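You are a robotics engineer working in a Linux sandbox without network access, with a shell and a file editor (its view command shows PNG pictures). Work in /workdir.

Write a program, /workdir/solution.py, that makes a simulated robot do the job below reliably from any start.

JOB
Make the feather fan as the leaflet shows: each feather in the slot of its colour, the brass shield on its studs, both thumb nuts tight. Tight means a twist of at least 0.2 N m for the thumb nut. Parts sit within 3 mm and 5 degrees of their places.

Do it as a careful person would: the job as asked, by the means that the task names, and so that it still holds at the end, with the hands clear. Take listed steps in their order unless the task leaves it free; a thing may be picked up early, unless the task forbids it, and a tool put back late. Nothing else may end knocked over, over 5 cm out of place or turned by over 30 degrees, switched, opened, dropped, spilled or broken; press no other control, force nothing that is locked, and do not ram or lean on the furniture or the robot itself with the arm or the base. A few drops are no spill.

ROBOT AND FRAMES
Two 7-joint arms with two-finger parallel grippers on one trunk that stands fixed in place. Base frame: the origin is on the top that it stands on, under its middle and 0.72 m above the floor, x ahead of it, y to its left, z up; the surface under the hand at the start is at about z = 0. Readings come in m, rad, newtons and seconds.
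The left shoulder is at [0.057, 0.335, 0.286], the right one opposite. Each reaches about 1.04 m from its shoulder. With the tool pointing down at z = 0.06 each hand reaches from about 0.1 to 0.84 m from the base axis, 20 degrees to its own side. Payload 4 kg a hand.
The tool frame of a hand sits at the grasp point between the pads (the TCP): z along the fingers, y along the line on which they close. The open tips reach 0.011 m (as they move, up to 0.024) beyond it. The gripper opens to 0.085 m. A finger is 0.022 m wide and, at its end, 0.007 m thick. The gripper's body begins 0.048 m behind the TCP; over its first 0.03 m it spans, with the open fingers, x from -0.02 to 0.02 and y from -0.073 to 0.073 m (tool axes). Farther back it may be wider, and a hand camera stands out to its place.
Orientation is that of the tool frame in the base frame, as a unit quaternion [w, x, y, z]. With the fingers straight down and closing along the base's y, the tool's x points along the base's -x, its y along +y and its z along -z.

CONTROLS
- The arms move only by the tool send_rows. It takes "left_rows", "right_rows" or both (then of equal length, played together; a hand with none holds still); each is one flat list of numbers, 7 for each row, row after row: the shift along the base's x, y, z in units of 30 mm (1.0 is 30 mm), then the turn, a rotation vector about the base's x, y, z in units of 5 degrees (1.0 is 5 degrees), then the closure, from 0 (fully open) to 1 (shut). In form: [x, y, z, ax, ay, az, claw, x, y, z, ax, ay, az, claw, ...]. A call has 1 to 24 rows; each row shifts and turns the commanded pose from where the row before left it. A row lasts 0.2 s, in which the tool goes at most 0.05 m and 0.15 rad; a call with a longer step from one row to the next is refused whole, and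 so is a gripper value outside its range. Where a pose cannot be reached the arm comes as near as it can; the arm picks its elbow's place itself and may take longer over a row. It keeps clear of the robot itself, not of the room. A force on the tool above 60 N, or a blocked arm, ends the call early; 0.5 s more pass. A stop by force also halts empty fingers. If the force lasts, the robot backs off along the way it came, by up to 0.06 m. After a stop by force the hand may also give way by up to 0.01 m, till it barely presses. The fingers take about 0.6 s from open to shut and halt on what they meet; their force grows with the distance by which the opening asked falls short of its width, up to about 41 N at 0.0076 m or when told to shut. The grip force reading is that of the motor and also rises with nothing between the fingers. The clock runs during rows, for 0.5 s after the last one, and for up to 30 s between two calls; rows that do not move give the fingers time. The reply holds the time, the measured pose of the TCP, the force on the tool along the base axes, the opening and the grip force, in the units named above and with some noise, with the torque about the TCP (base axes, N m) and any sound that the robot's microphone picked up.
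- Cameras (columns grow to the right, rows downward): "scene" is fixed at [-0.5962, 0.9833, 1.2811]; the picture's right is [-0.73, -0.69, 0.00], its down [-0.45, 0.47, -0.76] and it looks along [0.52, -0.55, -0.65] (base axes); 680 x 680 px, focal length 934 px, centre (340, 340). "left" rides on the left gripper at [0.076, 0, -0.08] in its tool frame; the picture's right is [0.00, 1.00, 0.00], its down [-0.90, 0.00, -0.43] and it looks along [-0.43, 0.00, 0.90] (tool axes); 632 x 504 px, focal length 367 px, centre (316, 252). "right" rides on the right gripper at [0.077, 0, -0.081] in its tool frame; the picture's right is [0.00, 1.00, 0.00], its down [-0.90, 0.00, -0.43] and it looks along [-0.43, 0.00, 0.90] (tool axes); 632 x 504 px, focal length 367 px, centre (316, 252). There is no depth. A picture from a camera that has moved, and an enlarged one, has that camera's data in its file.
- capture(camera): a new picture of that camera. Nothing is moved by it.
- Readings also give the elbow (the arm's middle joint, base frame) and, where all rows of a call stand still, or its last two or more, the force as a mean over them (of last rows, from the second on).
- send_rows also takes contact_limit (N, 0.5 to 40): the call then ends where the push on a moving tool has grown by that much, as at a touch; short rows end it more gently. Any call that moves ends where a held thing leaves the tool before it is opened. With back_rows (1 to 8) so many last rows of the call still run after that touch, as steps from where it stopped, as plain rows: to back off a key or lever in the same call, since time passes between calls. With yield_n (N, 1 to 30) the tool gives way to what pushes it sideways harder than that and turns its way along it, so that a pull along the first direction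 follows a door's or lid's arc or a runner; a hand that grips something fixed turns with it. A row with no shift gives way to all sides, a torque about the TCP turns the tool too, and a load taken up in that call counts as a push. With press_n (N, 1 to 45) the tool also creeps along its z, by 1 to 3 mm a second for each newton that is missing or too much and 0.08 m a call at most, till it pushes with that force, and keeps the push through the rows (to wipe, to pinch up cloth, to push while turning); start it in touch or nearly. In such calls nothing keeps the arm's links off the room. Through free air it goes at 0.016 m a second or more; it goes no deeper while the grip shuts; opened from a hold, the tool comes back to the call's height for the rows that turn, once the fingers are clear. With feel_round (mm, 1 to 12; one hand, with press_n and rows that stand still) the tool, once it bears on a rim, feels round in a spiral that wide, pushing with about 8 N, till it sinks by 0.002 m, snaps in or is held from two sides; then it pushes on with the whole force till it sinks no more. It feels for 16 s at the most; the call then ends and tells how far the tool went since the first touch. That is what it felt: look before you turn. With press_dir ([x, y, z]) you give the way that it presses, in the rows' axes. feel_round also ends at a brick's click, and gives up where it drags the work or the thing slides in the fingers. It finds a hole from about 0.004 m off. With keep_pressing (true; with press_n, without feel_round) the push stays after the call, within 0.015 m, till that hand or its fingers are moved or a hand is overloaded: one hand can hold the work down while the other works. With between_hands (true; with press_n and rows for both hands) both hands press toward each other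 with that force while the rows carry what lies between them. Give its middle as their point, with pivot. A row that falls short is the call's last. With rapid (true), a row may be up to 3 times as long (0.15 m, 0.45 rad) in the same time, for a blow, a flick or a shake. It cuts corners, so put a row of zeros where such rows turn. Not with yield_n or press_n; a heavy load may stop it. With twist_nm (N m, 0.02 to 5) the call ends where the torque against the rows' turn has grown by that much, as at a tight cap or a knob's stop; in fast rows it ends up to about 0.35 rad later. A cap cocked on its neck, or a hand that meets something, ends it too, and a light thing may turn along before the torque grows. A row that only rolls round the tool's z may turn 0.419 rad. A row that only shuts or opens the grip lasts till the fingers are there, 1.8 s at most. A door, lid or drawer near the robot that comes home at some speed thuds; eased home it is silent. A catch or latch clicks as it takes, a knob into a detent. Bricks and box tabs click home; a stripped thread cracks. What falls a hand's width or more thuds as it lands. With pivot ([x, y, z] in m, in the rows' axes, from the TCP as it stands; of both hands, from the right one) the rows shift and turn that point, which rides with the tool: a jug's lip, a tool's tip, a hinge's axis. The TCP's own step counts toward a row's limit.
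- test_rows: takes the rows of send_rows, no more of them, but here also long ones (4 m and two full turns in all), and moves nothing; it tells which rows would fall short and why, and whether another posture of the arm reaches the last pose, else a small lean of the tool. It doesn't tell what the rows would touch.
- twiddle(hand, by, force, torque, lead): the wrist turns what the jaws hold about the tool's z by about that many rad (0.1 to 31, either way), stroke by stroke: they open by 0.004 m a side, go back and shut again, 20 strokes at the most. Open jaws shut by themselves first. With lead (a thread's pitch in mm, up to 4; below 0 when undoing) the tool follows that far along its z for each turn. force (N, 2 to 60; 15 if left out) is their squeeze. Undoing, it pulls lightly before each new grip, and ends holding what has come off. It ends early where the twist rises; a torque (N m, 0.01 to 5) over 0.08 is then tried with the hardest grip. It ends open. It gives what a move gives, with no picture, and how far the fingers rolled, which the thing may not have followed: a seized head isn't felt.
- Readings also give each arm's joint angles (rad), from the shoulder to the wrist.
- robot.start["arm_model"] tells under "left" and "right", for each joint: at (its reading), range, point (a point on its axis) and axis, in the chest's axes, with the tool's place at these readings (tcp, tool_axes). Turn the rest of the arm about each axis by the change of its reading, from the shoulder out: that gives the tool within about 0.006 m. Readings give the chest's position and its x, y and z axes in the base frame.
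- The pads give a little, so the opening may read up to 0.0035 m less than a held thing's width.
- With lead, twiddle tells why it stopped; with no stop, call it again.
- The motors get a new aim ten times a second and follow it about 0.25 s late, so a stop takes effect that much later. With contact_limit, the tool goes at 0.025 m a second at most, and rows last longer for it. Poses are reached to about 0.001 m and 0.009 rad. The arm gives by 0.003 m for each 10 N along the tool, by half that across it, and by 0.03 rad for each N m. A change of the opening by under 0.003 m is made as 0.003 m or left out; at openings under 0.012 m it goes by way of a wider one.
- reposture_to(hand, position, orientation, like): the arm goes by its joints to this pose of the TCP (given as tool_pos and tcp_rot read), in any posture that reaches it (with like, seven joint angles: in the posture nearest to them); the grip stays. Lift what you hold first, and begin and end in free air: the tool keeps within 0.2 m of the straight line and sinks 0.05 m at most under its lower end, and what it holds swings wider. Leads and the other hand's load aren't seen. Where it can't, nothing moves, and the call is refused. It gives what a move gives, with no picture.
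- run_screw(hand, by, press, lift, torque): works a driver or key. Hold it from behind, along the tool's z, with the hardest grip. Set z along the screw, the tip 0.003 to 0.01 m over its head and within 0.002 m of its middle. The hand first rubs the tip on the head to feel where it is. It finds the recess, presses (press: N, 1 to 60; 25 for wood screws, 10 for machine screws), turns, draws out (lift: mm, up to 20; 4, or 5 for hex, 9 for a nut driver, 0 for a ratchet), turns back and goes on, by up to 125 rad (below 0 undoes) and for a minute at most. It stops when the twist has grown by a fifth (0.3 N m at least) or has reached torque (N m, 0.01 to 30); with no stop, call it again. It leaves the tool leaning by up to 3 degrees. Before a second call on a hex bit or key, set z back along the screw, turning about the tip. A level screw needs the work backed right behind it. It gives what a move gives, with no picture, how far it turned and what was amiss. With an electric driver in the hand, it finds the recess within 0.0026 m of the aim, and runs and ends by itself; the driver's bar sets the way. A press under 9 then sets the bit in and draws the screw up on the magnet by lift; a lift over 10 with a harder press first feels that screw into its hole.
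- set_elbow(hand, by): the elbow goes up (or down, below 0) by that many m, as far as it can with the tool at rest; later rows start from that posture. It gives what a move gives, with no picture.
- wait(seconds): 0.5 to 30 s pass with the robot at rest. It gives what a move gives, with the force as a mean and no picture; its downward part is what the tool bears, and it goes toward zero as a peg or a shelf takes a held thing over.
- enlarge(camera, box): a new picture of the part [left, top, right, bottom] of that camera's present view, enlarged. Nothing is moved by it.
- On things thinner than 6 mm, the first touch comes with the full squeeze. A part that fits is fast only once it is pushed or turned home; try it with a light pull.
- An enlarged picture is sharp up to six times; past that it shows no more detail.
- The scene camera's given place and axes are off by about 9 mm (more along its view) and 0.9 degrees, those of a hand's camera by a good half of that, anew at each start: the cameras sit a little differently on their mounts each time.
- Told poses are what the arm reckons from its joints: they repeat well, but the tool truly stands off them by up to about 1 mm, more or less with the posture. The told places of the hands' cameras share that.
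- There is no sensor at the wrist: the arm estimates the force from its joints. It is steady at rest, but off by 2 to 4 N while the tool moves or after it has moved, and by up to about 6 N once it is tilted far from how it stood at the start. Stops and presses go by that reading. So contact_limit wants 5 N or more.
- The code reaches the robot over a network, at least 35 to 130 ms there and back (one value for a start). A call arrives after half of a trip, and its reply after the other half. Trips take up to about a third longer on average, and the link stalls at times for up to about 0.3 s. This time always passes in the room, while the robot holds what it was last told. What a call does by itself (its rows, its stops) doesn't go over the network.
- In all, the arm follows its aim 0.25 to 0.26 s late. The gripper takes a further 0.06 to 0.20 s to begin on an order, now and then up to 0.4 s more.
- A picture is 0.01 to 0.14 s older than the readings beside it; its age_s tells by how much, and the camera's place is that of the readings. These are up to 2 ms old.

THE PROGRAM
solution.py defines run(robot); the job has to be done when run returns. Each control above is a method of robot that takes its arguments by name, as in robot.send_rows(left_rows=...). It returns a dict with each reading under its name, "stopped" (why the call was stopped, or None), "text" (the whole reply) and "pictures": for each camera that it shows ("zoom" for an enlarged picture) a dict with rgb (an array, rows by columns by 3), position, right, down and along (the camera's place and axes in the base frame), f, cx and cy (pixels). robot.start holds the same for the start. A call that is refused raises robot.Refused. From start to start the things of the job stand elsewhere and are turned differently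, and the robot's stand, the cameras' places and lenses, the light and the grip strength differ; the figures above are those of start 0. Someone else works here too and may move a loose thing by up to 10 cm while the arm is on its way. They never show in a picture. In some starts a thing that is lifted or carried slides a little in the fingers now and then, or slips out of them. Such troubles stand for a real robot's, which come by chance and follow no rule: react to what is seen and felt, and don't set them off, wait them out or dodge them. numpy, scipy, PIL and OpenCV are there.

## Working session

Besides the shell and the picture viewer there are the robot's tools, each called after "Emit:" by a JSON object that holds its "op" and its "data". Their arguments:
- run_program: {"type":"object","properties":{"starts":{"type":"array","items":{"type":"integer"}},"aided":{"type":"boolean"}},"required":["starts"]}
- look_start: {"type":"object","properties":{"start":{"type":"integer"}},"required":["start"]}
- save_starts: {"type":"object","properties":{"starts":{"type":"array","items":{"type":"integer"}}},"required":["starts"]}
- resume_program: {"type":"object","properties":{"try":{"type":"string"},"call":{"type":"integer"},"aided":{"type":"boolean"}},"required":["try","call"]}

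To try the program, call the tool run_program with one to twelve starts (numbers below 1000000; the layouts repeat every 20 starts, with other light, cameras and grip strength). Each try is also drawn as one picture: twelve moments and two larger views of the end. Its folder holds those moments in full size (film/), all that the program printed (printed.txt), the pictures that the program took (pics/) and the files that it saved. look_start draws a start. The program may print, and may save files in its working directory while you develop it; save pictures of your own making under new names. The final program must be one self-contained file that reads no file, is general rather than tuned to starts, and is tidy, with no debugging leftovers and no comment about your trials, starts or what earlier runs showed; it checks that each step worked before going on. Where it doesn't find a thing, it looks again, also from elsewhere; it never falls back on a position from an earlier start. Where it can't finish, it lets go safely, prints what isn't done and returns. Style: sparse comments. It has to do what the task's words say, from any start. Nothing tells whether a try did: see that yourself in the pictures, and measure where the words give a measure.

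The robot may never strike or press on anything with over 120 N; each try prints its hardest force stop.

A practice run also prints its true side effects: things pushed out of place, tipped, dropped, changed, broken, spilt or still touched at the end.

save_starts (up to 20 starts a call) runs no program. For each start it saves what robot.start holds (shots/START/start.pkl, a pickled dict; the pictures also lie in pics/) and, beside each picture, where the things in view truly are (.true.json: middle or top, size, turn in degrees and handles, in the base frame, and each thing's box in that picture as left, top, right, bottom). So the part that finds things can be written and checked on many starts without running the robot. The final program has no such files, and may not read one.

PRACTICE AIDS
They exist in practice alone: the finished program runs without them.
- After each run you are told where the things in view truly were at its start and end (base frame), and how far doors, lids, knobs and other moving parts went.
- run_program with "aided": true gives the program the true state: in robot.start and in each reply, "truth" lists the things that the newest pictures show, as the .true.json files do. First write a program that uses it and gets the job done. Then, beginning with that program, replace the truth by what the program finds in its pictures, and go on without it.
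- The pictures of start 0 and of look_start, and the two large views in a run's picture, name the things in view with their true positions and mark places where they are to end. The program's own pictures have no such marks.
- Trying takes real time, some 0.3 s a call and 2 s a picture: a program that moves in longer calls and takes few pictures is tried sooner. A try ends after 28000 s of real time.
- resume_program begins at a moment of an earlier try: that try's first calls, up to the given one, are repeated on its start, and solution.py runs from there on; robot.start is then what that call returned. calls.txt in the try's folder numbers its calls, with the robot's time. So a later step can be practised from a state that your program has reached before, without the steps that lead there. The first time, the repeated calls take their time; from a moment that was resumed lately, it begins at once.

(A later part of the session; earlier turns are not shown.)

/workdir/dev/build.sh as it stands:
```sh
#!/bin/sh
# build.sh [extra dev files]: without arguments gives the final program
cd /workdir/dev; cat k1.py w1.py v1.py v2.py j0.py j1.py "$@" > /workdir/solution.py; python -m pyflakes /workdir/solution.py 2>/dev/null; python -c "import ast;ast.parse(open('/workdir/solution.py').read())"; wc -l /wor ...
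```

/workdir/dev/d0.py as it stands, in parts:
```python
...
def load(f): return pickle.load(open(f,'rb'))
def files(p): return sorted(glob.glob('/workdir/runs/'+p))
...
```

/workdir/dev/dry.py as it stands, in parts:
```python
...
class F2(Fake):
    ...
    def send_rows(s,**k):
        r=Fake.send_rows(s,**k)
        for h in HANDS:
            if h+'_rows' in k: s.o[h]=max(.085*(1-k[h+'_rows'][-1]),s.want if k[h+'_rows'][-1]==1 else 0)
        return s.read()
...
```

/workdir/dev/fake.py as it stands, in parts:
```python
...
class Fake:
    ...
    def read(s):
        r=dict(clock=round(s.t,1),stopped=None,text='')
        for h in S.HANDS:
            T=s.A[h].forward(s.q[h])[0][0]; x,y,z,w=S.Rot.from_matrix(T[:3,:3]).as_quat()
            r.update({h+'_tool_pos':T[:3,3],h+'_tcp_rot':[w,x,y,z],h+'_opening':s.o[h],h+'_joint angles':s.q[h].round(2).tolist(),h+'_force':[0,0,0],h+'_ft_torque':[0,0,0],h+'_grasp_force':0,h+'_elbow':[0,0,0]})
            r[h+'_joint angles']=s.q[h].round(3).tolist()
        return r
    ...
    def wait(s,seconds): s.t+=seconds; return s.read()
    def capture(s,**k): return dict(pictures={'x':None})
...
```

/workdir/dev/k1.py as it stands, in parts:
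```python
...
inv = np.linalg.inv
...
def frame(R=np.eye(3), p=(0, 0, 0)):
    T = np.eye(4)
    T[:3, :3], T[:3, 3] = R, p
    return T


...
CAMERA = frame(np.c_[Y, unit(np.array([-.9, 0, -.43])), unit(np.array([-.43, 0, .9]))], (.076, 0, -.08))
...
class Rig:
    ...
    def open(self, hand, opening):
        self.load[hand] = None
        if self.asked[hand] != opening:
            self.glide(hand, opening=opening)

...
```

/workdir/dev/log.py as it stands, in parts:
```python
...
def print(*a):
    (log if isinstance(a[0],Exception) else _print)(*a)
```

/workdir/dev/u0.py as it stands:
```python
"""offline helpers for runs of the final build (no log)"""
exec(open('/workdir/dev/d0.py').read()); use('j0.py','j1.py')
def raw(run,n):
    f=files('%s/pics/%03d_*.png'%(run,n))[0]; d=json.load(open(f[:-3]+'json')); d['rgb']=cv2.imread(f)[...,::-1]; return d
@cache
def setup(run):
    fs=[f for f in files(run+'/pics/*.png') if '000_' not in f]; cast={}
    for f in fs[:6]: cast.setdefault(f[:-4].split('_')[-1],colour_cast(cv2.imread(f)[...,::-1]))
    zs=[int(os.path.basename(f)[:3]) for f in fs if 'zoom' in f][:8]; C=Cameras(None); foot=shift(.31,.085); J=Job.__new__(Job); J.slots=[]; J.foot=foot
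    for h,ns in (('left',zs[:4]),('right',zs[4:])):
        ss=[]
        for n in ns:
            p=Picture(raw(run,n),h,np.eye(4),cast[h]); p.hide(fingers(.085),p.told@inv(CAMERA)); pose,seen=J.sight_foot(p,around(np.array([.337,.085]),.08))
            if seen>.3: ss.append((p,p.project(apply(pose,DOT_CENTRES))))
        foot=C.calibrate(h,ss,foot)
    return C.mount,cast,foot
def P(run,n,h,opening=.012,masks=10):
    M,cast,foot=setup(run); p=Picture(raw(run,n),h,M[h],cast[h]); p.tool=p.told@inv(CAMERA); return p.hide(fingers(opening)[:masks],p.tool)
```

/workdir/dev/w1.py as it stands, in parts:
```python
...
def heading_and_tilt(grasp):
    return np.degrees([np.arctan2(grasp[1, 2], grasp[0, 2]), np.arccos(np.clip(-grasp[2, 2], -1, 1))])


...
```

View /workdir/pics/m.png

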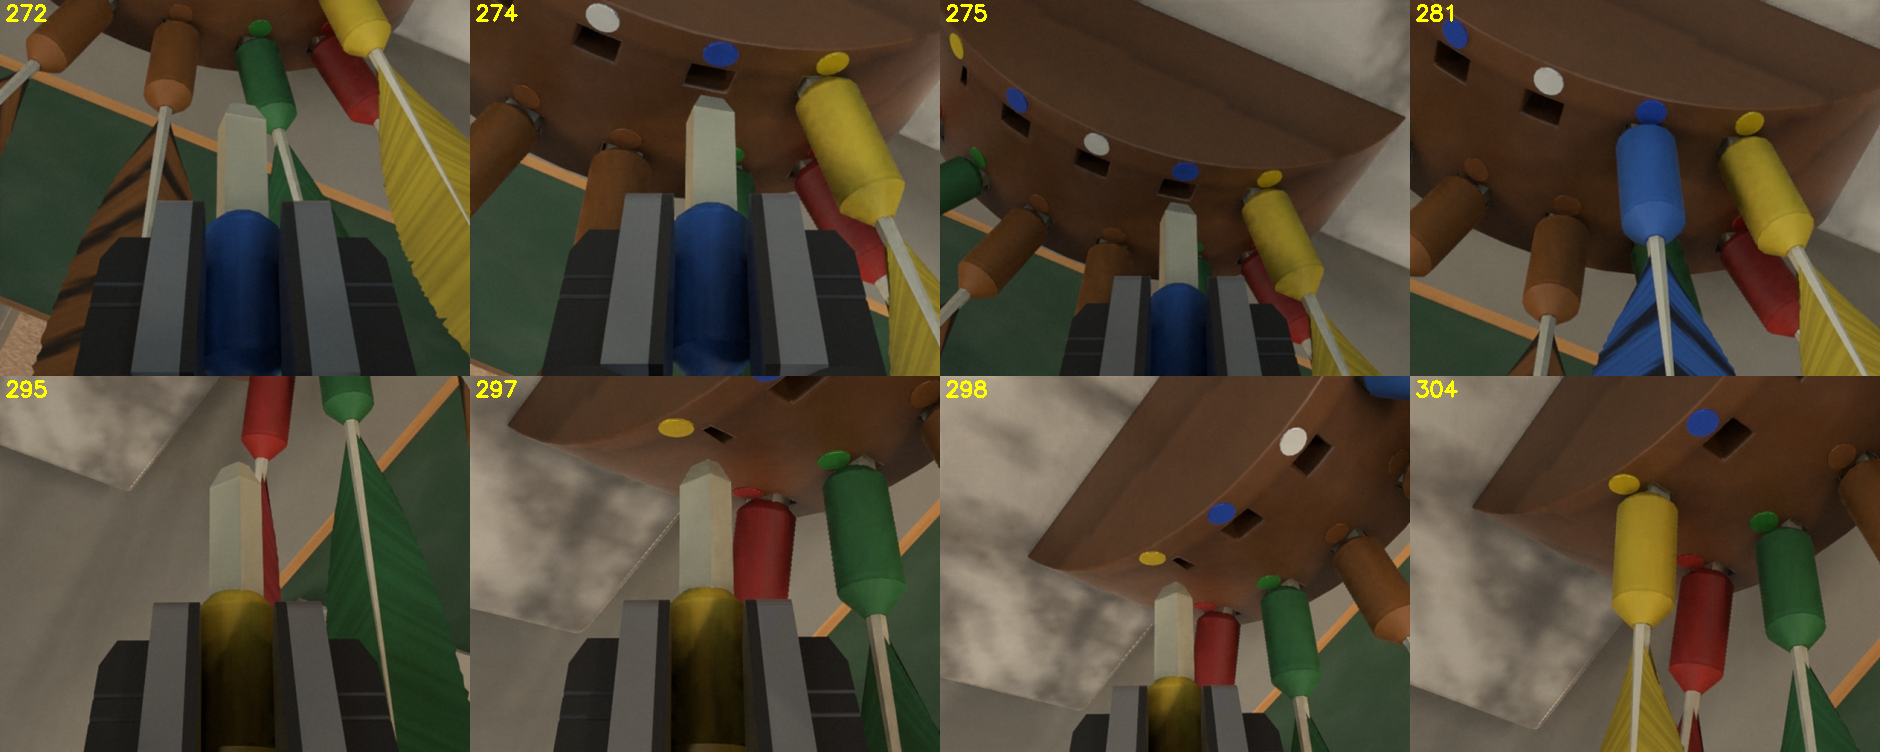

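```bash
cd /workdir/dev && cat > c96.py <<'E'
"""for each draw: tool pose at the rack picture and the durations of the following calls"""
exec(open('u0.py').read())
import re
for run in sorted(os.path.basename(d) for d in glob.glob('/workdir/runs/0[23][29]_start2??')):
    calls=[l.split() for l in open('/workdir/runs/%s/calls.txt'%run)]; t=[float(c[1]) for c in calls]; names=[c[3] for c in calls]
    pics=[f for f in sorted(files(run+'/pics/*.json')) if not os.path.basename(f).startswith('000')]
    idx=[i for i,n in enumerate(names) if n in('enlarge','capture')]
    if len(idx)!=len(pics): print(run,'count',len(idx),len(pics)); continue
    out=[]
    for i,f in zip(idx,pics):
        if names[i]=='enlarge' and names[i+1:i+6]==['send_rows']*4+['reposture_to']:
            d=json.load(open(f)); T=frame(Rot.from_matrix(np.c_[d['right'],d['down'],d['along']]).as_matrix(),d['position'])@inv(CAMERA)
            dur=np.diff(t[i:i+5]).round(1)
            if dur[2:].max()>1.95 or (T[1,3]<-.2 and abs(heading_and_tilt(T)[0])<60): out.append('%s h%d t%d %s'%((T[:3,3]*1000).round().astype(int).tolist(),*heading_and_tilt(T),dur.tolist()))
    print(run,' | '.join(out))
E
python c96.py; grep -n "def feather_path" -A8 w1.py j0.py
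```

```text
029_start200 [255, -225, 147] h-13 t29 [2.5, 1.0, 1.5, 1.6] | [335, -320, 147] h-13 t29 [2.4, 1.1, 1.6, 1.5] | [204, -286, 80] h-30 t7 [1.2, 2.0, 1.1, 2.6] | [213, 336, 66] h58 t8 [1.1, 1.7, 0.9, 2.6] | [211, 268, 66] h14 t7 [1.0, 1.8, 1.3, 2.8]
029_start201 [263, -262, 142] h-45 t34 [2.4, 1.0, 1.5, 1.6] | [391, -266, 96] h159 t24 [0.8, 2.1, 0.7, 2.6] | [393, -267, 97] h160 t25 [0.9, 2.0, 0.8, 2.5] | [323, -168, 126] h145 t48 [2.5, 3.9, 1.0, 2.4] | [255, -223, 146] h-14 t29 [2.4, 1.2, 1.6, 1.5] | [205, -288, 79] h-30 t8 [1.2, 1.8, 1.7, 3.0] | [213, 337, 67] h61 t7 [1.3, 2.1, 1.0, 2.5] | [211, 272, 70] h14 t7 [1.3, 2.0, 1.0, 2.7]
029_start202 [263, -259, 142] h-43 t35 [2.4, 1.0, 1.6, 1.5] | [342, -274, 150] h16 t24 [2.5, 0.9, 1.6, 1.5] | [204, -286, 77] h-32 t8 [1.2, 1.8, 1.0, 2.8] | [212, 337, 68] h60 t7 [1.1, 1.8, 1.2, 2.8] | [208, 269, 70] h12 t8 [1.2, 1.9, 1.4, 2.7]
029_start203 [261, -263, 142] h-43 t34 [2.5, 1.0, 1.6, 1.6] | [340, -277, 151] h15 t25 [2.7, 1.2, 1.7, 1.6] | [205, -288, 78] h-29 t7 [1.5, 1.8, 1.2, 2.7] | [210, 268, 68] h16 t7 [1.4, 2.0, 1.2, 2.9] | [212, 336, 69] h60 t7 [1.4, 2.0, 1.2, 2.9]
029_start204 [266, -262, 142] h-44 t34 [2.4, 0.9, 1.6, 1.5] | [257, -223, 146] h-14 t30 [2.6, 1.0, 1.5, 1.6] | [340, -277, 149] h15 t24 [2.6, 1.0, 1.5, 1.5] | [209, -290, 74] h-27 t7 [1.1, 1.7, 1.1, 2.6] | [215, 342, 65] h161 t0 [1.1, 1.7, 1.0, 2.5] | [217, 271, 64] h50 t0 [1.3, 1.7, 1.0, 2.5]
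029_start205 [259, -288, 150] h-14 t24 [2.6, 1.0, 1.6, 1.6] | [256, -223, 147] h-14 t30 [2.4, 1.0, 1.5, 1.6] | [334, -318, 146] h-14 t29 [2.4, 1.2, 1.6, 1.5] | [205, -288, 79] h-29 t7 [1.3, 1.7, 1.2, 2.8] | [211, 269, 69] h15 t7 [1.5, 2.0, 1.2, 2.7] | [214, 338, 68] h55 t7 [1.5, 1.9, 1.3, 2.6]
029_start206 [342, 303, 151] h-13 t25 [3.4, 0.9, 1.7, 2.3] | [256, -224, 147] h-14 t30 [2.4, 1.0, 1.5, 1.7] | [337, -316, 147] h-13 t29 [2.4, 1.1, 1.6, 1.5] | [206, -289, 79] h-30 t7 [1.0, 1.9, 1.0, 2.5] | [212, 270, 68] h16 t7 [1.3, 2.0, 1.1, 2.8] | [215, 341, 68] h71 t0 [1.3, 1.9, 1.2, 2.7]
029_start207 [359, 346, 145] h-172 t50 [2.4, 4.0, 1.0, 2.3] | [341, -275, 152] h16 t21 [2.6, 1.0, 1.5, 1.8] | [204, -288, 78] h-28 t7 [1.2, 1.9, 1.2, 2.5] | [210, 266, 67] h14 t8 [1.3, 1.8, 1.2, 2.5] | [255, 312, 69] h-16 t8 [1.1, 2.0, 1.1, 2.8]
029_start208 
029_start209 [258, -287, 151] h-14 t24 [2.7, 1.1, 1.7, 1.7] | [255, -223, 146] h-15 t29 [2.4, 1.2, 1.6, 1.6] | [332, -318, 147] h-15 t29 [2.6, 1.4, 1.6, 1.6] | [207, -290, 79] h-30 t8 [1.3, 1.7, 1.0, 3.0] | [210, 270, 68] h14 t7 [1.1, 2.0, 1.0, 2.7] | [213, 338, 69] h57 t7 [1.3, 2.0, 1.2, 2.8]
029_start210 [261, -289, 152] h-13 t21 [2.7, 1.0, 1.6, 1.8] | [256, -224, 146] h-13 t29 [2.6, 1.0, 1.6, 1.5] | [333, -319, 147] h-14 t30 [2.6, 1.2, 1.6, 1.6] | [202, -288, 79] h-28 t7 [1.2, 1.8, 1.0, 2.5] | [210, 270, 68] h15 t7 [1.3, 2.0, 1.2, 2.5] | [213, 337, 67] h59 t7 [1.3, 1.8, 1.1, 2.6]
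029_start211 [264, -264, 143] h-44 t34 [2.5, 1.2, 1.5, 1.6] | [340, -275, 150] h15 t24 [2.4, 1.2, 1.5, 1.6] | [304, 283, 90] h-105 t42 [0.8, 2.4, 1.0, 2.9] | [213, 337, 66] h55 t7 [1.4, 1.8, 1.0, 2.5] | [211, 269, 68] h15 t7 [1.1, 2.0, 1.1, 2.8]
032_start212 [261, -288, 153] h-14 t22 [2.6, 1.1, 1.6, 1.6] | [340, -277, 151] h15 t25 [2.6, 1.3, 1.6, 1.6] | [205, -288, 79] h-30 t7 [1.3, 2.0, 1.2, 2.6] | [209, 269, 68] h13 t8 [1.1, 2.1, 1.0, 2.8] | [213, 336, 65] h58 t7 [1.4, 1.8, 1.2, 2.6]
032_start213 [426, 240, 112] h101 t61 [2.2, 4.1, 1.2, 2.5] | [261, -289, 152] h-15 t21 [2.7, 1.2, 1.7, 1.6] | [341, -276, 150] h13 t24 [2.7, 1.2, 1.7, 1.6] | [205, -289, 80] h-30 t7 [1.3, 2.2, 1.2, 2.6] | [212, 268, 66] h13 t7 [1.2, 2.0, 1.3, 2.8] | [213, 335, 68] h57 t7 [1.2, 2.0, 1.3, 2.8]
032_start214 [261, -289, 153] h-15 t21 [2.7, 1.0, 1.6, 1.7] | [255, -224, 147] h-14 t30 [2.7, 1.2, 1.6, 1.6] | [333, -317, 146] h-14 t30 [2.6, 1.0, 1.6, 1.6] | [205, -288, 79] h-28 t7 [1.3, 2.0, 1.2, 2.8] | [212, 269, 70] h15 t7 [1.2, 2.0, 1.0, 2.8] | [213, 337, 68] h58 t7 [1.4, 1.7, 1.3, 2.6]
032_start215 [263, -262, 144] h-43 t35 [2.7, 1.9, 1.6, 1.8] | [341, -276, 151] h15 t25 [2.6, 1.0, 1.6, 1.5] | [204, -288, 77] h-30 t8 [1.2, 1.8, 1.0, 2.6] | [212, 272, 66] h49 t0 [1.1, 1.8, 1.2, 2.8] | [212, 341, 68] h-135 t0 [1.1, 2.0, 1.3, 2.6]
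032_start216 [262, -288, 153] h-13 t21 [2.6, 1.2, 1.6, 1.6] | [256, -222, 146] h-13 t29 [2.5, 1.1, 1.6, 1.6] | [333, -316, 146] h-14 t29 [2.5, 1.1, 1.6, 1.6] | [205, -286, 79] h-30 t7 [1.1, 1.9, 1.0, 2.6] | [212, 273, 69] h13 t7 [1.3, 2.0, 0.9, 2.6] | [216, 345, 67] h-59 t0 [1.1, 2.6, 1.9, 2.8]
032_start217 [343, -222, 147] h-163 t29 [2.4, 1.1, 1.6, 2.3] | [262, -262, 143] h-44 t34 [2.6, 0.9, 1.5, 1.6] | [342, -275, 151] h16 t24 [2.8, 1.1, 1.5, 1.6] | [212, 337, 68] h59 t7 [1.3, 1.9, 1.0, 2.5] | [212, 271, 71] h12 t7 [1.2, 1.9, 1.0, 2.7]
032_start218 [467, 25, 118] h99 t55 [2.2, 4.0, 1.0, 2.4] | [258, -287, 150] h-15 t24 [2.7, 1.2, 1.6, 1.5] | [256, -222, 146] h-14 t29 [2.4, 1.0, 1.6, 1.6] | [333, -317, 146] h-15 t29 [2.4, 1.2, 1.6, 1.7] | [204, -287, 79] h-31 t7 [1.2, 2.0, 1.2, 2.8] | [214, 337, 66] h62 t7 [1.3, 1.8, 1.0, 2.6] | [210, 270, 68] h12 t7 [1.1, 2.0, 1.1, 2.6]
032_start219 [262, -289, 153] h-15 t21 [2.7, 1.2, 1.6, 1.8] | [341, -278, 151] h15 t25 [2.7, 1.2, 1.6, 1.7] | [204, -287, 79] h-33 t7 [1.3, 1.8, 1.2, 2.7] | [212, 269, 69] h14 t7 [1.4, 2.1, 1.3, 2.8] | [214, 336, 68] h57 t7 [1.4, 2.0, 1.2, 2.8]
032_start220 [253, -222, 147] h-13 t29 [2.7, 1.1, 1.6, 1.6] | [333, -320, 147] h-14 t30 [2.4, 1.2, 1.6, 1.5] | [204, -290, 80] h-26 t7 [1.2, 2.0, 1.1, 2.8] | [213, 339, 68] h58 t7 [1.2, 2.0, 1.2, 2.6] | [214, 270, 68] h71 t0 [1.3, 1.8, 1.1, 2.6]
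032_start221 [262, -263, 142] h-44 t34 [2.5, 1.0, 1.7, 1.8] | [340, -277, 150] h15 t24 [2.6, 1.1, 1.6, 1.6] | [205, -286, 78] h-28 t7 [1.3, 1.9, 1.0, 2.8] | [211, 270, 66] h14 t7 [1.2, 1.8, 1.3, 2.6] | [214, 341, 65] h173 t0 [1.3, 1.9, 1.2, 2.6]
032_start222 [263, -263, 142] h-44 t34 [2.5, 1.0, 1.6, 1.5] | [341, -277, 150] h15 t24 [2.6, 1.2, 1.6, 2.9] | [250, -157, 125] h0 t48 [2.4, 4.2, 1.2, 2.3] | [321, -245, 147] h-14 t29 [2.4, 1.2, 1.6, 1.6] | [190, -277, 79] h-31 t8 [1.2, 1.8, 1.2, 2.6] | [209, 278, 68] h29 t7 [1.3, 2.0, 1.1, 2.6] | [211, 347, 68] h70 t7 [1.3, 2.0, 1.1, 2.8]
032_start223 [262, -261, 143] h-45 t34 [2.4, 1.0, 1.5, 1.5] | [341, -276, 150] h15 t24 [2.4, 1.1, 1.6, 1.5] | [335, -253, 147] h-14 t29 [2.6, 1.0, 1.5, 1.6] | [204, -287, 78] h-31 t7 [1.2, 1.8, 0.9, 2.8] | [209, 270, 68] h14 t7 [1.0, 2.0, 1.1, 2.6] | [213, 340, 68] h-107 t0 [1.2, 2.0, 0.9, 2.8]
w1.py:72:def feather_path(seat, grasp):
w1.py-73-    """Tool poses: standing off, over the slot, in the slot, and drawn back from the collar."""
w1.py-74-    return [seat @ shift(z=.035) @ grasp @ shift(z=-.055), seat @ shift(z=TANG + .005) @ grasp, seat @ grasp,
w1.py-75-            seat @ grasp @ shift(z=-.028)]
w1.py-76-
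w1.py-77-
w1.py-78-def approach(tool):
w1.py-79-    return [shift(z=.06) @ tool @ shift(z=-.04), tool @ shift(z=-.025), tool]
w1.py-80-
```

```bash
cd /workdir && cat > solution.py <<'E'
import numpy as np
def run(robot):
    print(robot.start['text'][:1500])
    for cam in ('left', 'scene'):
        r = robot.capture(camera=cam)
        for t in r.get('truth') or []:
            if any(k in t['name'] for k in ('white', 'foot', 'board', 'shield')):
                print(cam, t['name'], np.round(t['centre'], 4), t.get('yaw'))
E
```

```text
(no output)
```

Emit:
{"op": "resume_program", "data": {"try": "032_start222", "call": 295, "aided": true}}

```text
start 222: the program ran to its end; ended at 600 s after 2 calls; force stops 0; side effects: mantel white0 is still touched; picture: runs/033_start222/film.png
truly, at the start (base frame, m): marble fan foot middle [0.31, 0.085, 0.045], turned -90.0 degrees; red feather middle [0.3, 0.389, 0.098], turned -90.0 degrees; green feather middle [0.38, 0.419, 0.098], turned -90.0 degrees; brown feather middle [0.3, 0.265, 0.098], turned -90.0 degrees; brown feather middle [0.38, 0.295, 0.098], turned -90.0 degrees; green feather middle [0.38, 0.357, 0.098], turned -90.0 degrees; red feather middle [0.3, 0.327, 0.098], turned -90.0 degrees; yellow feather middle [0.38, -0.265, 0.076], turned -90.0 degrees; blue feather middle [0.3, -0.235, 0.076], turned -90.0 degrees; white feather middle [0.38, -0.327, 0.076], turned -90.0 degrees; blue feather middle [0.3, -0.359, 0.076], turned -90.0 degrees; yellow feather middle [0.3, -0.297, 0.076], turned -90.0 degrees; brass shield middle [0.215, -0.29, 0.044], turned -90.0 degrees; thumb nut middle [0.215, 0.27, 0.016], turned -90.0 degrees; thumb nut middle [0.215, 0.34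, 0.016], turned -90.0 degrees; feather fan leaflet middle [0.606, -0.282, 0.133], turned -90.0 degrees
truly, at the end (base frame, m): marble fan foot middle [0.309, 0.086, 0.045], turned -90.0 degrees; red feather middle [0.357, -0.008, 0.111], turned -90.0 degrees; green feather middle [0.358, 0.147, 0.132], turned -90.0 degrees; brown feather middle [0.356, 0.11, 0.144], turned -90.0 degrees; brown feather middle [0.358, 0.061, 0.144], turned -90.0 degrees; green feather middle [0.356, 0.024, 0.132], turned -90.0 degrees; red feather middle [0.356, 0.179, 0.111], turned -90.0 degrees; yellow feather middle [0.328, 0.151, 0.104], turned -90.0 degrees; blue feather middle [0.326, 0.121, 0.119], turned -90.0 degrees; white feather middle [0.356, -0.27, 0.16], turned -89.0 degrees; blue feather middle [0.297, -0.358, 0.076], turned -90.0 degrees; yellow feather middle [0.328, 0.02, 0.104], turned -90.0 degrees; brass shield middle [0.212, -0.289, 0.044], turned -90.0 degrees; thumb nut middle [0.214, 0.271, 0.016], turned -90.0 degrees; thumb nut middle [0.215, 0.341, 0.016], turned -90.0 degrees; feather fan leaflet middle [0.606, -0.282, 0.133], turned -90.0 degrees
clock: 599.4
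left_tool_pos: [0.3431, -0.2759, 0.1495]
left_tcp_rot: [0.215, -0.136, 0.967, 0.03]
left_force: [0.7, -0.6, -2.0]
left_ft_torque: [0.09, 0.08, -0.05]
left_opening: 0.0123
left_grasp_force: 24.2
left_joint angles: [1.299, 1.014, -0.089, 0.813, 0.524, 1.372, 1.395]
left_elbow: [0.1609, -0.0129, 0.5082]
right_tool_pos: [0.3401, -0.5202, 0.3402]
right_tcp_rot: [-0.153, 0.692, -0.689, -0.154]
right_force: [-0.4, 0.8, -2.3]
right_ft_torque: [0.16, 0.12, -0.15]
right_opening: 0.0208
right_grasp_force: 0.1
right_joint angles: [-0.792, 0.288, 0.087, 1.504, -0.3, 1.695, -0.672]
right_elbow: [0.14, -0.419, 0.689]
left joints allow a turn about the tool's z of: [1.745, -4.887]
chest position: [0.0, 0.0002, 0.2856]
chest axes: [[1.0, 0.0, 0.0], [0.0, 1.0, 0.0], [0.0, 0.0, 1.0]]
stops so far: 1
left marble fan foot [0.309 0.086 0.045] -90.0
left white feather [ 0.356 -0.27   0.16 ] -89.0
left brass shield [ 0.212 -0.289  0.044] -90.0
scene marble fan foot [0.309 0.086 0.045] -90.0
scene white feather [ 0.356 -0.27   0.16 ] -89.0
scene brass shield [ 0.212 -0.289  0.044] -90.0
```

Emit:
{"op": "resume_program", "data": {"try": "032_start222", "call": 296, "aided": true}}

```text
start 222: the program ran to its end; ended at 604 s after 2 calls; force stops 0; side effects: mantel white0 is still touched; picture: runs/034_start222/film.png
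truly, at the start (base frame, m): marble fan foot middle [0.31, 0.085, 0.045], turned -90.0 degrees; red feather middle [0.3, 0.389, 0.098], turned -90.0 degrees; green feather middle [0.38, 0.419, 0.098], turned -90.0 degrees; brown feather middle [0.3, 0.265, 0.098], turned -90.0 degrees; brown feather middle [0.38, 0.295, 0.098], turned -90.0 degrees; green feather middle [0.38, 0.357, 0.098], turned -90.0 degrees; red feather middle [0.3, 0.327, 0.098], turned -90.0 degrees; yellow feather middle [0.38, -0.265, 0.076], turned -90.0 degrees; blue feather middle [0.3, -0.235, 0.076], turned -90.0 degrees; white feather middle [0.38, -0.327, 0.076], turned -90.0 degrees; blue feather middle [0.3, -0.359, 0.076], turned -90.0 degrees; yellow feather middle [0.3, -0.297, 0.076], turned -90.0 degrees; brass shield middle [0.215, -0.29, 0.044], turned -90.0 degrees; thumb nut middle [0.215, 0.27, 0.016], turned -90.0 degrees; thumb nut middle [0.215, 0.34, 0.016], turned -90.0 degrees; feather fan leaflet middle [0.606, -0.282, 0.133], turned -90.0 degrees
truly, at the end (base frame, m): marble fan foot middle [0.309, 0.086, 0.045], turned -90.0 degrees; red feather middle [0.357, -0.008, 0.111], turned -90.0 degrees; green feather middle [0.358, 0.147, 0.132], turned -90.0 degrees; brown feather middle [0.356, 0.11, 0.144], turned -90.0 degrees; brown feather middle [0.358, 0.061, 0.144], turned -90.0 degrees; green feather middle [0.356, 0.024, 0.132], turned -90.0 degrees; red feather middle [0.356, 0.179, 0.111], turned -90.0 degrees; yellow feather middle [0.328, 0.151, 0.104], turned -90.0 degrees; blue feather middle [0.326, 0.121, 0.119], turned -90.0 degrees; white feather middle [0.315, 0.008, 0.25], turned -91.0 degrees; blue feather middle [0.297, -0.358,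 0.076], turned -90.0 degrees; yellow feather middle [0.328, 0.02, 0.104], turned -90.0 degrees; brass shield middle [0.212, -0.289, 0.044], turned -90.0 degrees; thumb nut middle [0.214, 0.271, 0.016], turned -90.0 degrees; thumb nut middle [0.215, 0.341, 0.016], turned -90.0 degrees; feather board middle [0.328, 0.001, 0.016], turned -90.0 degrees
clock: 603.8
left_tool_pos: [0.3019, 0.0022, 0.24]
left_tcp_rot: [0.225, -0.126, 0.966, 0.007]
left_force: [-0.1, -2.4, -0.4]
left_ft_torque: [0.34, 0.14, 0.04]
left_opening: 0.0123
left_grasp_force: 24.2
left_joint angles: [1.155, 0.257, -0.14, 1.908, 0.586, 1.005, 1.265]
left_elbow: [0.1079, 0.2351, 0.6932]
right_tool_pos: [0.3401, -0.5202, 0.3402]
right_tcp_rot: [-0.154, 0.691, -0.689, -0.154]
right_force: [-0.2, 0.7, -2.3]
right_ft_torque: [0.16, 0.15, -0.15]
right_opening: 0.0208
right_grasp_force: 0.1
right_joint angles: [-0.792, 0.288, 0.087, 1.504, -0.3, 1.695, -0.672]
right_elbow: [0.14, -0.419, 0.689]
chest position: [0.0, 0.0002, 0.2856]
chest axes: [[1.0, 0.0, 0.0], [0.0, 1.0, 0.0], [0.0, 0.0, 1.0]]
stops so far: 1
left marble fan foot [0.309 0.086 0.045] -90.0
left white feather [0.315 0.008 0.25 ] -91.0
left brass shield [ 0.212 -0.289  0.044] -90.0
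left feather board [0.328 0.001 0.016] -90.0
scene marble fan foot [0.309 0.086 0.045] -90.0
scene white feather [0.315 0.008 0.25 ] -91.0
scene brass shield [ 0.212 -0.289  0.044] -90.0
scene feather board [0.328 0.001 0.016] -90.0
```

Emit:
{"op": "resume_program", "data": {"try": "032_start222", "call": 297, "aided": true}}

```text
start 222: the program ran to its end; ended at 606 s after 2 calls; force stops 0; side effects: mantel white0 is still touched; picture: runs/035_start222/film.png
truly, at the start (base frame, m): marble fan foot middle [0.31, 0.085, 0.045], turned -90.0 degrees; red feather middle [0.3, 0.389, 0.098], turned -90.0 degrees; green feather middle [0.38, 0.419, 0.098], turned -90.0 degrees; brown feather middle [0.3, 0.265, 0.098], turned -90.0 degrees; brown feather middle [0.38, 0.295, 0.098], turned -90.0 degrees; green feather middle [0.38, 0.357, 0.098], turned -90.0 degrees; red feather middle [0.3, 0.327, 0.098], turned -90.0 degrees; yellow feather middle [0.38, -0.265, 0.076], turned -90.0 degrees; blue feather middle [0.3, -0.235, 0.076], turned -90.0 degrees; white feather middle [0.38, -0.327, 0.076], turned -90.0 degrees; blue feather middle [0.3, -0.359, 0.076], turned -90.0 degrees; yellow feather middle [0.3, -0.297, 0.076], turned -90.0 degrees; brass shield middle [0.215, -0.29, 0.044], turned -90.0 degrees; thumb nut middle [0.215, 0.27, 0.016], turned -90.0 degrees; thumb nut middle [0.215, 0.34, 0.016], turned -90.0 degrees; feather fan leaflet middle [0.606, -0.282, 0.133], turned -90.0 degrees
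truly, at the end (base frame, m): marble fan foot middle [0.309, 0.086, 0.045], turned -90.0 degrees; red feather middle [0.357, -0.008, 0.111], turned -90.0 degrees; green feather middle [0.358, 0.147, 0.132], turned -90.0 degrees; brown feather middle [0.356, 0.11, 0.144], turned -90.0 degrees; brown feather middle [0.358, 0.061, 0.144], turned -90.0 degrees; green feather middle [0.356, 0.024, 0.132], turned -90.0 degrees; red feather middle [0.356, 0.179, 0.111], turned -90.0 degrees; yellow feather middle [0.328, 0.151, 0.104], turned -90.0 degrees; blue feather middle [0.326, 0.121, 0.119], turned -90.0 degrees; white feather middle [0.305, 0.08, 0.209], turned -90.0 degrees; blue feather middle [0.297, -0.358, 0.076], turned -90.0 degrees; yellow feather middle [0.328, 0.02, 0.104], turned -90.0 degrees; brass shield middle [0.212, -0.289, 0.044], turned -90.0 degrees; thumb nut middle [0.214, 0.271, 0.016], turned -90.0 degrees; thumb nut middle [0.215, 0.341, 0.016], turned -90.0 degrees; feather board middle [0.328, 0.001, 0.016], turned -90.0 degrees
clock: 605.1
left_tool_pos: [0.2919, 0.0743, 0.1995]
left_tcp_rot: [0.213, -0.125, 0.969, 0.027]
left_force: [-0.6, -1.9, -0.9]
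left_ft_torque: [0.21, -0.09, -0.12]
left_opening: 0.0123
left_grasp_force: 24.2
left_joint angles: [1.101, 0.197, -0.129, 2.142, 0.618, 0.864, 1.234]
left_elbow: [0.1019, 0.2591, 0.6992]
right_tool_pos: [0.3401, -0.5202, 0.3401]
right_tcp_rot: [-0.154, 0.691, -0.689, -0.154]
right_force: [-0.3, 0.9, -2.5]
right_ft_torque: [0.16, 0.13, -0.14]
right_opening: 0.0208
right_grasp_force: 0.1
right_joint angles: [-0.792, 0.288, 0.087, 1.504, -0.3, 1.695, -0.672]
right_elbow: [0.14, -0.419, 0.689]
chest position: [0.0, 0.0002, 0.2856]
chest axes: [[1.0, 0.0, 0.0], [0.0, 1.0, 0.0], [0.0, 0.0, 1.0]]
stops so far: 1
left marble fan foot [0.309 0.086 0.045] -90.0
left white feather [0.305 0.08  0.209] -90.0
left brass shield [ 0.212 -0.289  0.044] -90.0
left feather board [0.328 0.001 0.016] -90.0
scene marble fan foot [0.309 0.086 0.045] -90.0
scene white feather [0.305 0.08  0.209] -90.0
scene brass shield [ 0.212 -0.289  0.044] -90.0
scene feather board [0.328 0.001 0.016] -90.0
```

```bash
cd /workdir; ls runs/035_start222/pics runs/035_start222/film
```

```text
runs/035_start222/film:
00_597s.png
01_597s.png
02_597s.png
03_605s.png
04_605s.png
05_605s.png
06_605s.png
07_605s.png
08_605s.png
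09_606s.png
10_606s.png
11_606s.png

runs/035_start222/pics:
338_left.json
338_left.png
339_scene.json
339_scene.png
```

```bash
cd /workdir && cat > solution.py <<'E'
import numpy as np
def run(robot):
    def show(r, tag):
        c = robot.capture(camera='scene')
        tr = {t['name']: np.round(t['centre'], 4).tolist() for t in c.get('truth') or [] if any(k in t['name'] for k in ('white', 'foot', 'board', 'shield'))}
        print(tag, r['clock'], r['left_tool_pos'], r['left_tcp_rot'], r['left_force'], r['left_ft_torque'], r['left_opening'], r['stopped'], tr)
    show(robot.start, 'start')
    robot.enlarge(camera='left', box=[216, 150, 416, 350])
    for i in range(9):
        show(robot.send_rows(left_rows=[0, 0, .007 / .03, 0, 0, 0, 1]), i)
        if i % 3 == 2:
            robot.capture(camera='left')
E
```

```text
(no output)
```

Emit:
{"op": "resume_program", "data": {"try": "032_start222", "call": 293, "aided": true}}

```text
start 222: the program ran to its end; ended at 604 s after 23 calls; force stops 0; side effects: mantel white0 is still touched; picture: runs/036_start222/film.png
truly, at the start (base frame, m): marble fan foot middle [0.31, 0.085, 0.045], turned -90.0 degrees; red feather middle [0.3, 0.389, 0.098], turned -90.0 degrees; green feather middle [0.38, 0.419, 0.098], turned -90.0 degrees; brown feather middle [0.3, 0.265, 0.098], turned -90.0 degrees; brown feather middle [0.38, 0.295, 0.098], turned -90.0 degrees; green feather middle [0.38, 0.357, 0.098], turned -90.0 degrees; red feather middle [0.3, 0.327, 0.098], turned -90.0 degrees; yellow feather middle [0.38, -0.265, 0.076], turned -90.0 degrees; blue feather middle [0.3, -0.235, 0.076], turned -90.0 degrees; white feather middle [0.38, -0.327, 0.076], turned -90.0 degrees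; blue feather middle [0.3, -0.359, 0.076], turned -90.0 degrees; yellow feather middle [0.3, -0.297, 0.076], turned -90.0 degrees; brass shield middle [0.215, -0.29, 0.044], turned -90.0 degrees; thumb nut middle [0.215, 0.27, 0.016], turned -90.0 degrees; thumb nut middle [0.215, 0.34, 0.016], turned -90.0 degrees; feather fan leaflet middle [0.606, -0.282, 0.133], turned -90.0 degrees
truly, at the end (base frame, m): marble fan foot middle [0.31, 0.085, 0.045], turned -90.0 degrees; red feather middle [0.359, -0.009, 0.111], turned -90.0 degrees; green feather middle [0.359, 0.146, 0.132], turned -90.0 degrees; brown feather middle [0.357, 0.109, 0.144], turned -90.0 degrees; brown feather middle [0.359, 0.061, 0.144], turned -90.0 degrees; green feather middle [0.358, 0.024, 0.132], turned -90.0 degrees; red feather middle [0.357, 0.179, 0.111], turned -90.0 degrees; yellow feather middle [0.329, 0.15, 0.104], turned -90.0 degrees; blue feather middle [0.328, 0.121, 0.119], turned -90.0 degrees; white feather middle [0.381, -0.264, 0.139], turned -90.0 degrees; blue feather middle [0.3, -0.359, 0.076], turned -90.0 degrees; yellow feather middle [0.329, 0.02, 0.104], turned -90.0 degrees; brass shield middle [0.215, -0.29, 0.044], turned -90.0 degrees; thumb nut middle [0.215, 0.27, 0.016], turned -90.0 degrees; thumb nut middle [0.215, 0.34, 0.016], turned -90.0 degrees; feather fan leaflet middle [0.606, -0.282, 0.133], turned -90.0 degrees
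start 595.0 [0.3654, -0.2685, 0.0653] [0.215, -0.137, 0.966, 0.034] [0.3, 0.5, -1.6] [0.4, 0.03, 0.06] 0.0123 None {'marble fan foot': [0.31, 0.085, 0.045], 'white feather': [0.38, -0.263, 0.076], 'brass shield': [0.215, -0.29, 0.044]}
0 596.0 [0.3652, -0.2684, 0.0654] [0.214, -0.135, 0.967, 0.034] [3.9, -3.7, -11.7] [0.28, 0.04, 0.0] 0.0123 None {'marble fan foot': [0.31, 0.085, 0.045], 'white feather': [0.38, -0.263, 0.076], 'brass shield': [0.215, -0.29, 0.044]}
1 596.9 [0.3652, -0.2687, 0.079] [0.215, -0.136, 0.967, 0.031] [-0.5, 1.1, -2.4] [0.18, -0.04, -0.11] 0.012 None {'marble fan foot': [0.31, 0.085, 0.045], 'white feather': [0.381, -0.264, 0.09], 'brass shield': [0.215, -0.29, 0.044]}
2 597.8 [0.3651, -0.2691, 0.0867] [0.215, -0.137, 0.967, 0.029] [1.1, -1.3, -0.8] [0.08, 0.18, -0.04] 0.012 None {'marble fan foot': [0.31, 0.085, 0.045], 'white feather': [0.38, -0.264, 0.097], 'brass shield': [0.215, -0.29, 0.044]}
3 598.7 [0.365, -0.2686, 0.0935] [0.215, -0.137, 0.967, 0.029] [0.7, -0.7, -1.9] [0.16, -0.01, -0.01] 0.012 None {'marble fan foot': [0.31, 0.085, 0.045], 'white feather': [0.38, -0.263, 0.104], 'brass shield': [0.215, -0.29, 0.044]}
4 599.6 [0.3648, -0.2688, 0.0998] [0.215, -0.137, 0.967, 0.029] [-0.1, -1.9, -1.7] [0.27, 0.0, 0.0] 0.012 None {'marble fan foot': [0.31, 0.085, 0.045], 'white feather': [0.38, -0.263, 0.11], 'brass shield': [0.215, -0.29, 0.044]}
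5 600.5 [0.3648, -0.2683, 0.1075] [0.214, -0.136, 0.967, 0.029] [0.4, -1.6, -0.5] [0.25, 0.14, 0.02] 0.012 None {'marble fan foot': [0.31, 0.085, 0.045], 'white feather': [0.38, -0.263, 0.118], 'brass shield': [0.215, -0.29, 0.044]}
6 601.6 [0.3647, -0.2685, 0.1138] [0.214, -0.136, 0.967, 0.029] [-0.1, -1.4, -0.9] [0.21, 0.08, -0.02] 0.012 None {'marble fan foot': [0.31, 0.085, 0.045], 'white feather': [0.38, -0.263, 0.125], 'brass shield': [0.215, -0.29, 0.044]}
7 602.5 [0.3651, -0.269, 0.1214] [0.214, -0.136, 0.967, 0.029] [1.1, -0.9, -1.5] [0.21, 0.08, 0.0] 0.012 None {'marble fan foot': [0.31, 0.085, 0.045], 'white feather': [0.381, -0.264, 0.132], 'brass shield': [0.215, -0.29, 0.044]}
8 603.3 [0.3652, -0.2689, 0.1284] [0.214, -0.136, 0.967, 0.029] [0.4, -0.9, -2.1] [0.19, 0.04, -0.02] 0.012 None {'marble fan foot': [0.31, 0.085, 0.045], 'white feather': [0.381, -0.264, 0.139], 'brass shield': [0.215, -0.29, 0.044]}
```

```bash
cd /workdir && cat > dev/probe_head.py <<'E'
import numpy as np
def show(robot, r, tag):
    c = robot.capture(camera='scene')
    tr = {t['name'].split()[0]: np.round(t['centre'], 4).tolist() for t in c.get('truth') or [] if any(k in t['name'] for k in ('white', 'foot', 'board', 'shield'))}
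    print(tag, r['clock'], r['left_tool_pos'], r['left_tcp_rot'], r['left_force'], r['left_ft_torque'], r['left_opening'], r['stopped'], tr)
    return r
E
cat dev/probe_head.py > solution.py; cat >> solution.py <<'E'
def run(robot):
    show(robot, robot.start, 'start')
    show(robot, robot.send_rows(left_rows=[0, 0, .007 / .03, 0, 0, 0, 1] * 5), 'lift')
    show(robot, robot.wait(seconds=1), 'wait')
    robot.capture(camera='left')
E
```

```text
(no output)
```

Emit:
{"op": "resume_program", "data": {"try": "032_start222", "call": 293, "aided": true}}

```text
start 222: the program ran to its end; ended at 599 s after 6 calls; force stops 0; side effects: mantel white0 is still touched; picture: runs/037_start222/film.png
truly, at the start (base frame, m): marble fan foot middle [0.31, 0.085, 0.045], turned -90.0 degrees; red feather middle [0.3, 0.389, 0.098], turned -90.0 degrees; green feather middle [0.38, 0.419, 0.098], turned -90.0 degrees; brown feather middle [0.3, 0.265, 0.098], turned -90.0 degrees; brown feather middle [0.38, 0.295, 0.098], turned -90.0 degrees; green feather middle [0.38, 0.357, 0.098], turned -90.0 degrees; red feather middle [0.3, 0.327, 0.098], turned -90.0 degrees; yellow feather middle [0.38, -0.265, 0.076], turned -90.0 degrees; blue feather middle [0.3, -0.235, 0.076], turned -90.0 degrees; white feather middle [0.38, -0.327, 0.076], turned -90.0 degrees; blue feather middle [0.3, -0.359, 0.076], turned -90.0 degrees; yellow feather middle [0.3, -0.297, 0.076], turned -90.0 degrees; brass shield middle [0.215, -0.29, 0.044], turned -90.0 degrees; thumb nut middle [0.215, 0.27, 0.016], turned -90.0 degrees; thumb nut middle [0.215, 0.34, 0.016], turned -90.0 degrees; feather fan leaflet middle [0.606, -0.282, 0.133], turned -90.0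 degrees
truly, at the end (base frame, m): marble fan foot middle [0.308, 0.086, 0.045], turned -90.0 degrees; red feather middle [0.357, -0.008, 0.111], turned -90.0 degrees; green feather middle [0.358, 0.147, 0.132], turned -90.0 degrees; brown feather middle [0.356, 0.11, 0.144], turned -90.0 degrees; brown feather middle [0.358, 0.062, 0.144], turned -90.0 degrees; green feather middle [0.356, 0.025, 0.132], turned -90.0 degrees; red feather middle [0.355, 0.18, 0.111], turned -90.0 degrees; yellow feather middle [0.328, 0.151, 0.104], turned -90.0 degrees; blue feather middle [0.326, 0.122, 0.119], turned -90.0 degrees; white feather middle [0.377, -0.262, 0.076], turned -90.0 degrees; blue feather middle [0.297, -0.358, 0.076], turned -90.0 degrees; yellow feather middle [0.327, 0.021, 0.104], turned -90.0 degrees; brass shield middle [0.212, -0.288, 0.044], turned -90.0 degrees; thumb nut middle [0.214, 0.271, 0.016], turned -90.0 degrees; thumb nut middle [0.214, 0.342, 0.016], turned -90.0 degrees; feather fan leaflet middle [0.606, -0.282, 0.133], turned -90.0 degrees
start 595.0 [0.3654, -0.2685, 0.0653] [0.215, -0.137, 0.966, 0.034] [0.3, 0.5, -1.6] [0.4, 0.03, 0.06] 0.0123 None {'marble': [0.31, 0.085, 0.045], 'white': [0.38, -0.263, 0.076], 'brass': [0.215, -0.29, 0.044]}
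lift 597.2 [0.3621, -0.2676, 0.0667] [0.209, -0.127, 0.969, 0.04] [1.0, -1.0, -1.3] [0.18, 0.08, -0.03] 0.0123 stopped in row 5 (left hand): the arm was blocked; the commanded pose is now the measured one {'marble': [0.308, 0.086, 0.045], 'white': [0.377, -0.262, 0.076], 'brass': [0.212, -0.288, 0.044]}
wait 598.9 [0.362, -0.2674, 0.0662] [0.21, -0.127, 0.969, 0.04] [1.5, -2.0, -0.7] [0.16, 0.0, -0.01] 0.0123 None {'marble': [0.308, 0.086, 0.045], 'white': [0.377, -0.262, 0.076], 'brass': [0.212, -0.288, 0.044]}
```

```bash
cd /workdir/dev && ./build.sh && md5sum ../solution.py old/solution_032.py
```

```text
1767 /workdir/solution.py
f584029f414c5d3df5368d831d299013  ../solution.py
f584029f414c5d3df5368d831d299013  old/solution_032.py
```

```bash
cd /workdir; cat dev/probe_head.py > solution.py; cat >> solution.py <<'E'
def run(robot):
    z0 = robot.start['left_tool_pos'][2]
    def lift(r, **k):
        d = z0 + .035 - r['left_tool_pos'][2]
        return robot.send_rows(left_rows=[0, 0, d / 5 / .03, 0, 0, 0, 1] * 5, **k)
    r = robot.start
    for i in range(3):
        r = show(robot, lift(r, contact_limit=10), 'limit')
        if not r['stopped']:
            return
    r = show(robot, lift(r, yield_n=2), 'yield')
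E
```

```text
(no output)
```

Emit:
{"op": "resume_program", "data": {"try": "032_start222", "call": 293, "aided": true}}

```text
start 222: the program ran to its end; ended at 600 s after 6 calls; force stops 0; side effects: mantel white0 is still touched; picture: runs/038_start222/film.png
truly, at the start (base frame, m): marble fan foot middle [0.31, 0.085, 0.045], turned -90.0 degrees; red feather middle [0.3, 0.389, 0.098], turned -90.0 degrees; green feather middle [0.38, 0.419, 0.098], turned -90.0 degrees; brown feather middle [0.3, 0.265, 0.098], turned -90.0 degrees; brown feather middle [0.38, 0.295, 0.098], turned -90.0 degrees; green feather middle [0.38, 0.357, 0.098], turned -90.0 degrees; red feather middle [0.3, 0.327, 0.098], turned -90.0 degrees; yellow feather middle [0.38, -0.265, 0.076], turned -90.0 degrees; blue feather middle [0.3, -0.235, 0.076], turned -90.0 degrees; white feather middle [0.38, -0.327, 0.076], turned -90.0 degrees; blue feather middle [0.3, -0.359, 0.076], turned -90.0 degrees; yellow feather middle [0.3, -0.297, 0.076], turned -90.0 degrees; brass shield middle [0.215, -0.29, 0.044], turned -90.0 degrees; thumb nut middle [0.215, 0.27, 0.016], turned -90.0 degrees; thumb nut middle [0.215, 0.34, 0.016], turned -90.0 degrees; feather fan leaflet middle [0.606, -0.282, 0.133], turned -90.0 degrees
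truly, at the end (base frame, m): marble fan foot middle [0.31, 0.085, 0.045], turned -90.0 degrees; red feather middle [0.359, -0.009, 0.111], turned -90.0 degrees; green feather middle [0.359, 0.146, 0.132], turned -90.0 degrees; brown feather middle [0.357, 0.109, 0.144], turned -90.0 degrees; brown feather middle [0.359, 0.061, 0.144], turned -90.0 degrees; green feather middle [0.358, 0.024, 0.132], turned -90.0 degrees; red feather middle [0.357, 0.179, 0.111], turned -90.0 degrees; yellow feather middle [0.329, 0.15, 0.104], turned -90.0 degrees; blue feather middle [0.328, 0.121, 0.119], turned -90.0 degrees; white feather middle [0.381, -0.264, 0.108], turned -90.0 degrees; blue feather middle [0.3, -0.359, 0.076], turned -90.0 degrees; yellow feather middle [0.329, 0.02, 0.104], turned -90.0 degrees; brass shield middle [0.215, -0.29, 0.044], turned -90.0 degrees; thumb nut middle [0.215, 0.27, 0.016], turned -90.0 degrees; thumb nut middle [0.215, 0.34, 0.016], turned -90.0 degrees; feather fan leaflet middle [0.606, -0.282, 0.133], turned -90.0 degrees
limit 596.3 [0.3651, -0.2684, 0.0653] [0.216, -0.135, 0.967, 0.032] [1.3, -1.3, -2.4] [0.32, 0.06, 0.02] 0.0123 stopped in row 2 (left hand): the force on the tool changed by as much as was asked; the commanded pose now lies on the row's line, as far along as the tool got {'marble': [0.31, 0.085, 0.045], 'white': [0.38, -0.263, 0.076], 'brass': [0.215, -0.29, 0.044]}
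limit 597.5 [0.3657, -0.269, 0.0696] [0.219, -0.136, 0.966, 0.029] [-0.4, -0.4, 3.3] [0.28, -0.06, 0.0] 0.0116 stopped in row 2 (left hand): the force on the tool changed by as much as was asked; the commanded pose now lies on the row's line, as far along as the tool got {'marble': [0.31, 0.085, 0.045], 'white': [0.382, -0.264, 0.082], 'brass': [0.215, -0.29, 0.044]}
limit 599.4 [0.3651, -0.269, 0.0965] [0.215, -0.135, 0.967, 0.03] [1.0, -0.1, -1.3] [-0.03, 0.19, 0.0] 0.0116 None {'marble': [0.31, 0.085, 0.045], 'white': [0.381, -0.264, 0.108], 'brass': [0.215, -0.29, 0.044]}
```

```bash
cd /workdir/dev && ./build.sh
```

```text
1767 /workdir/solution.py
```

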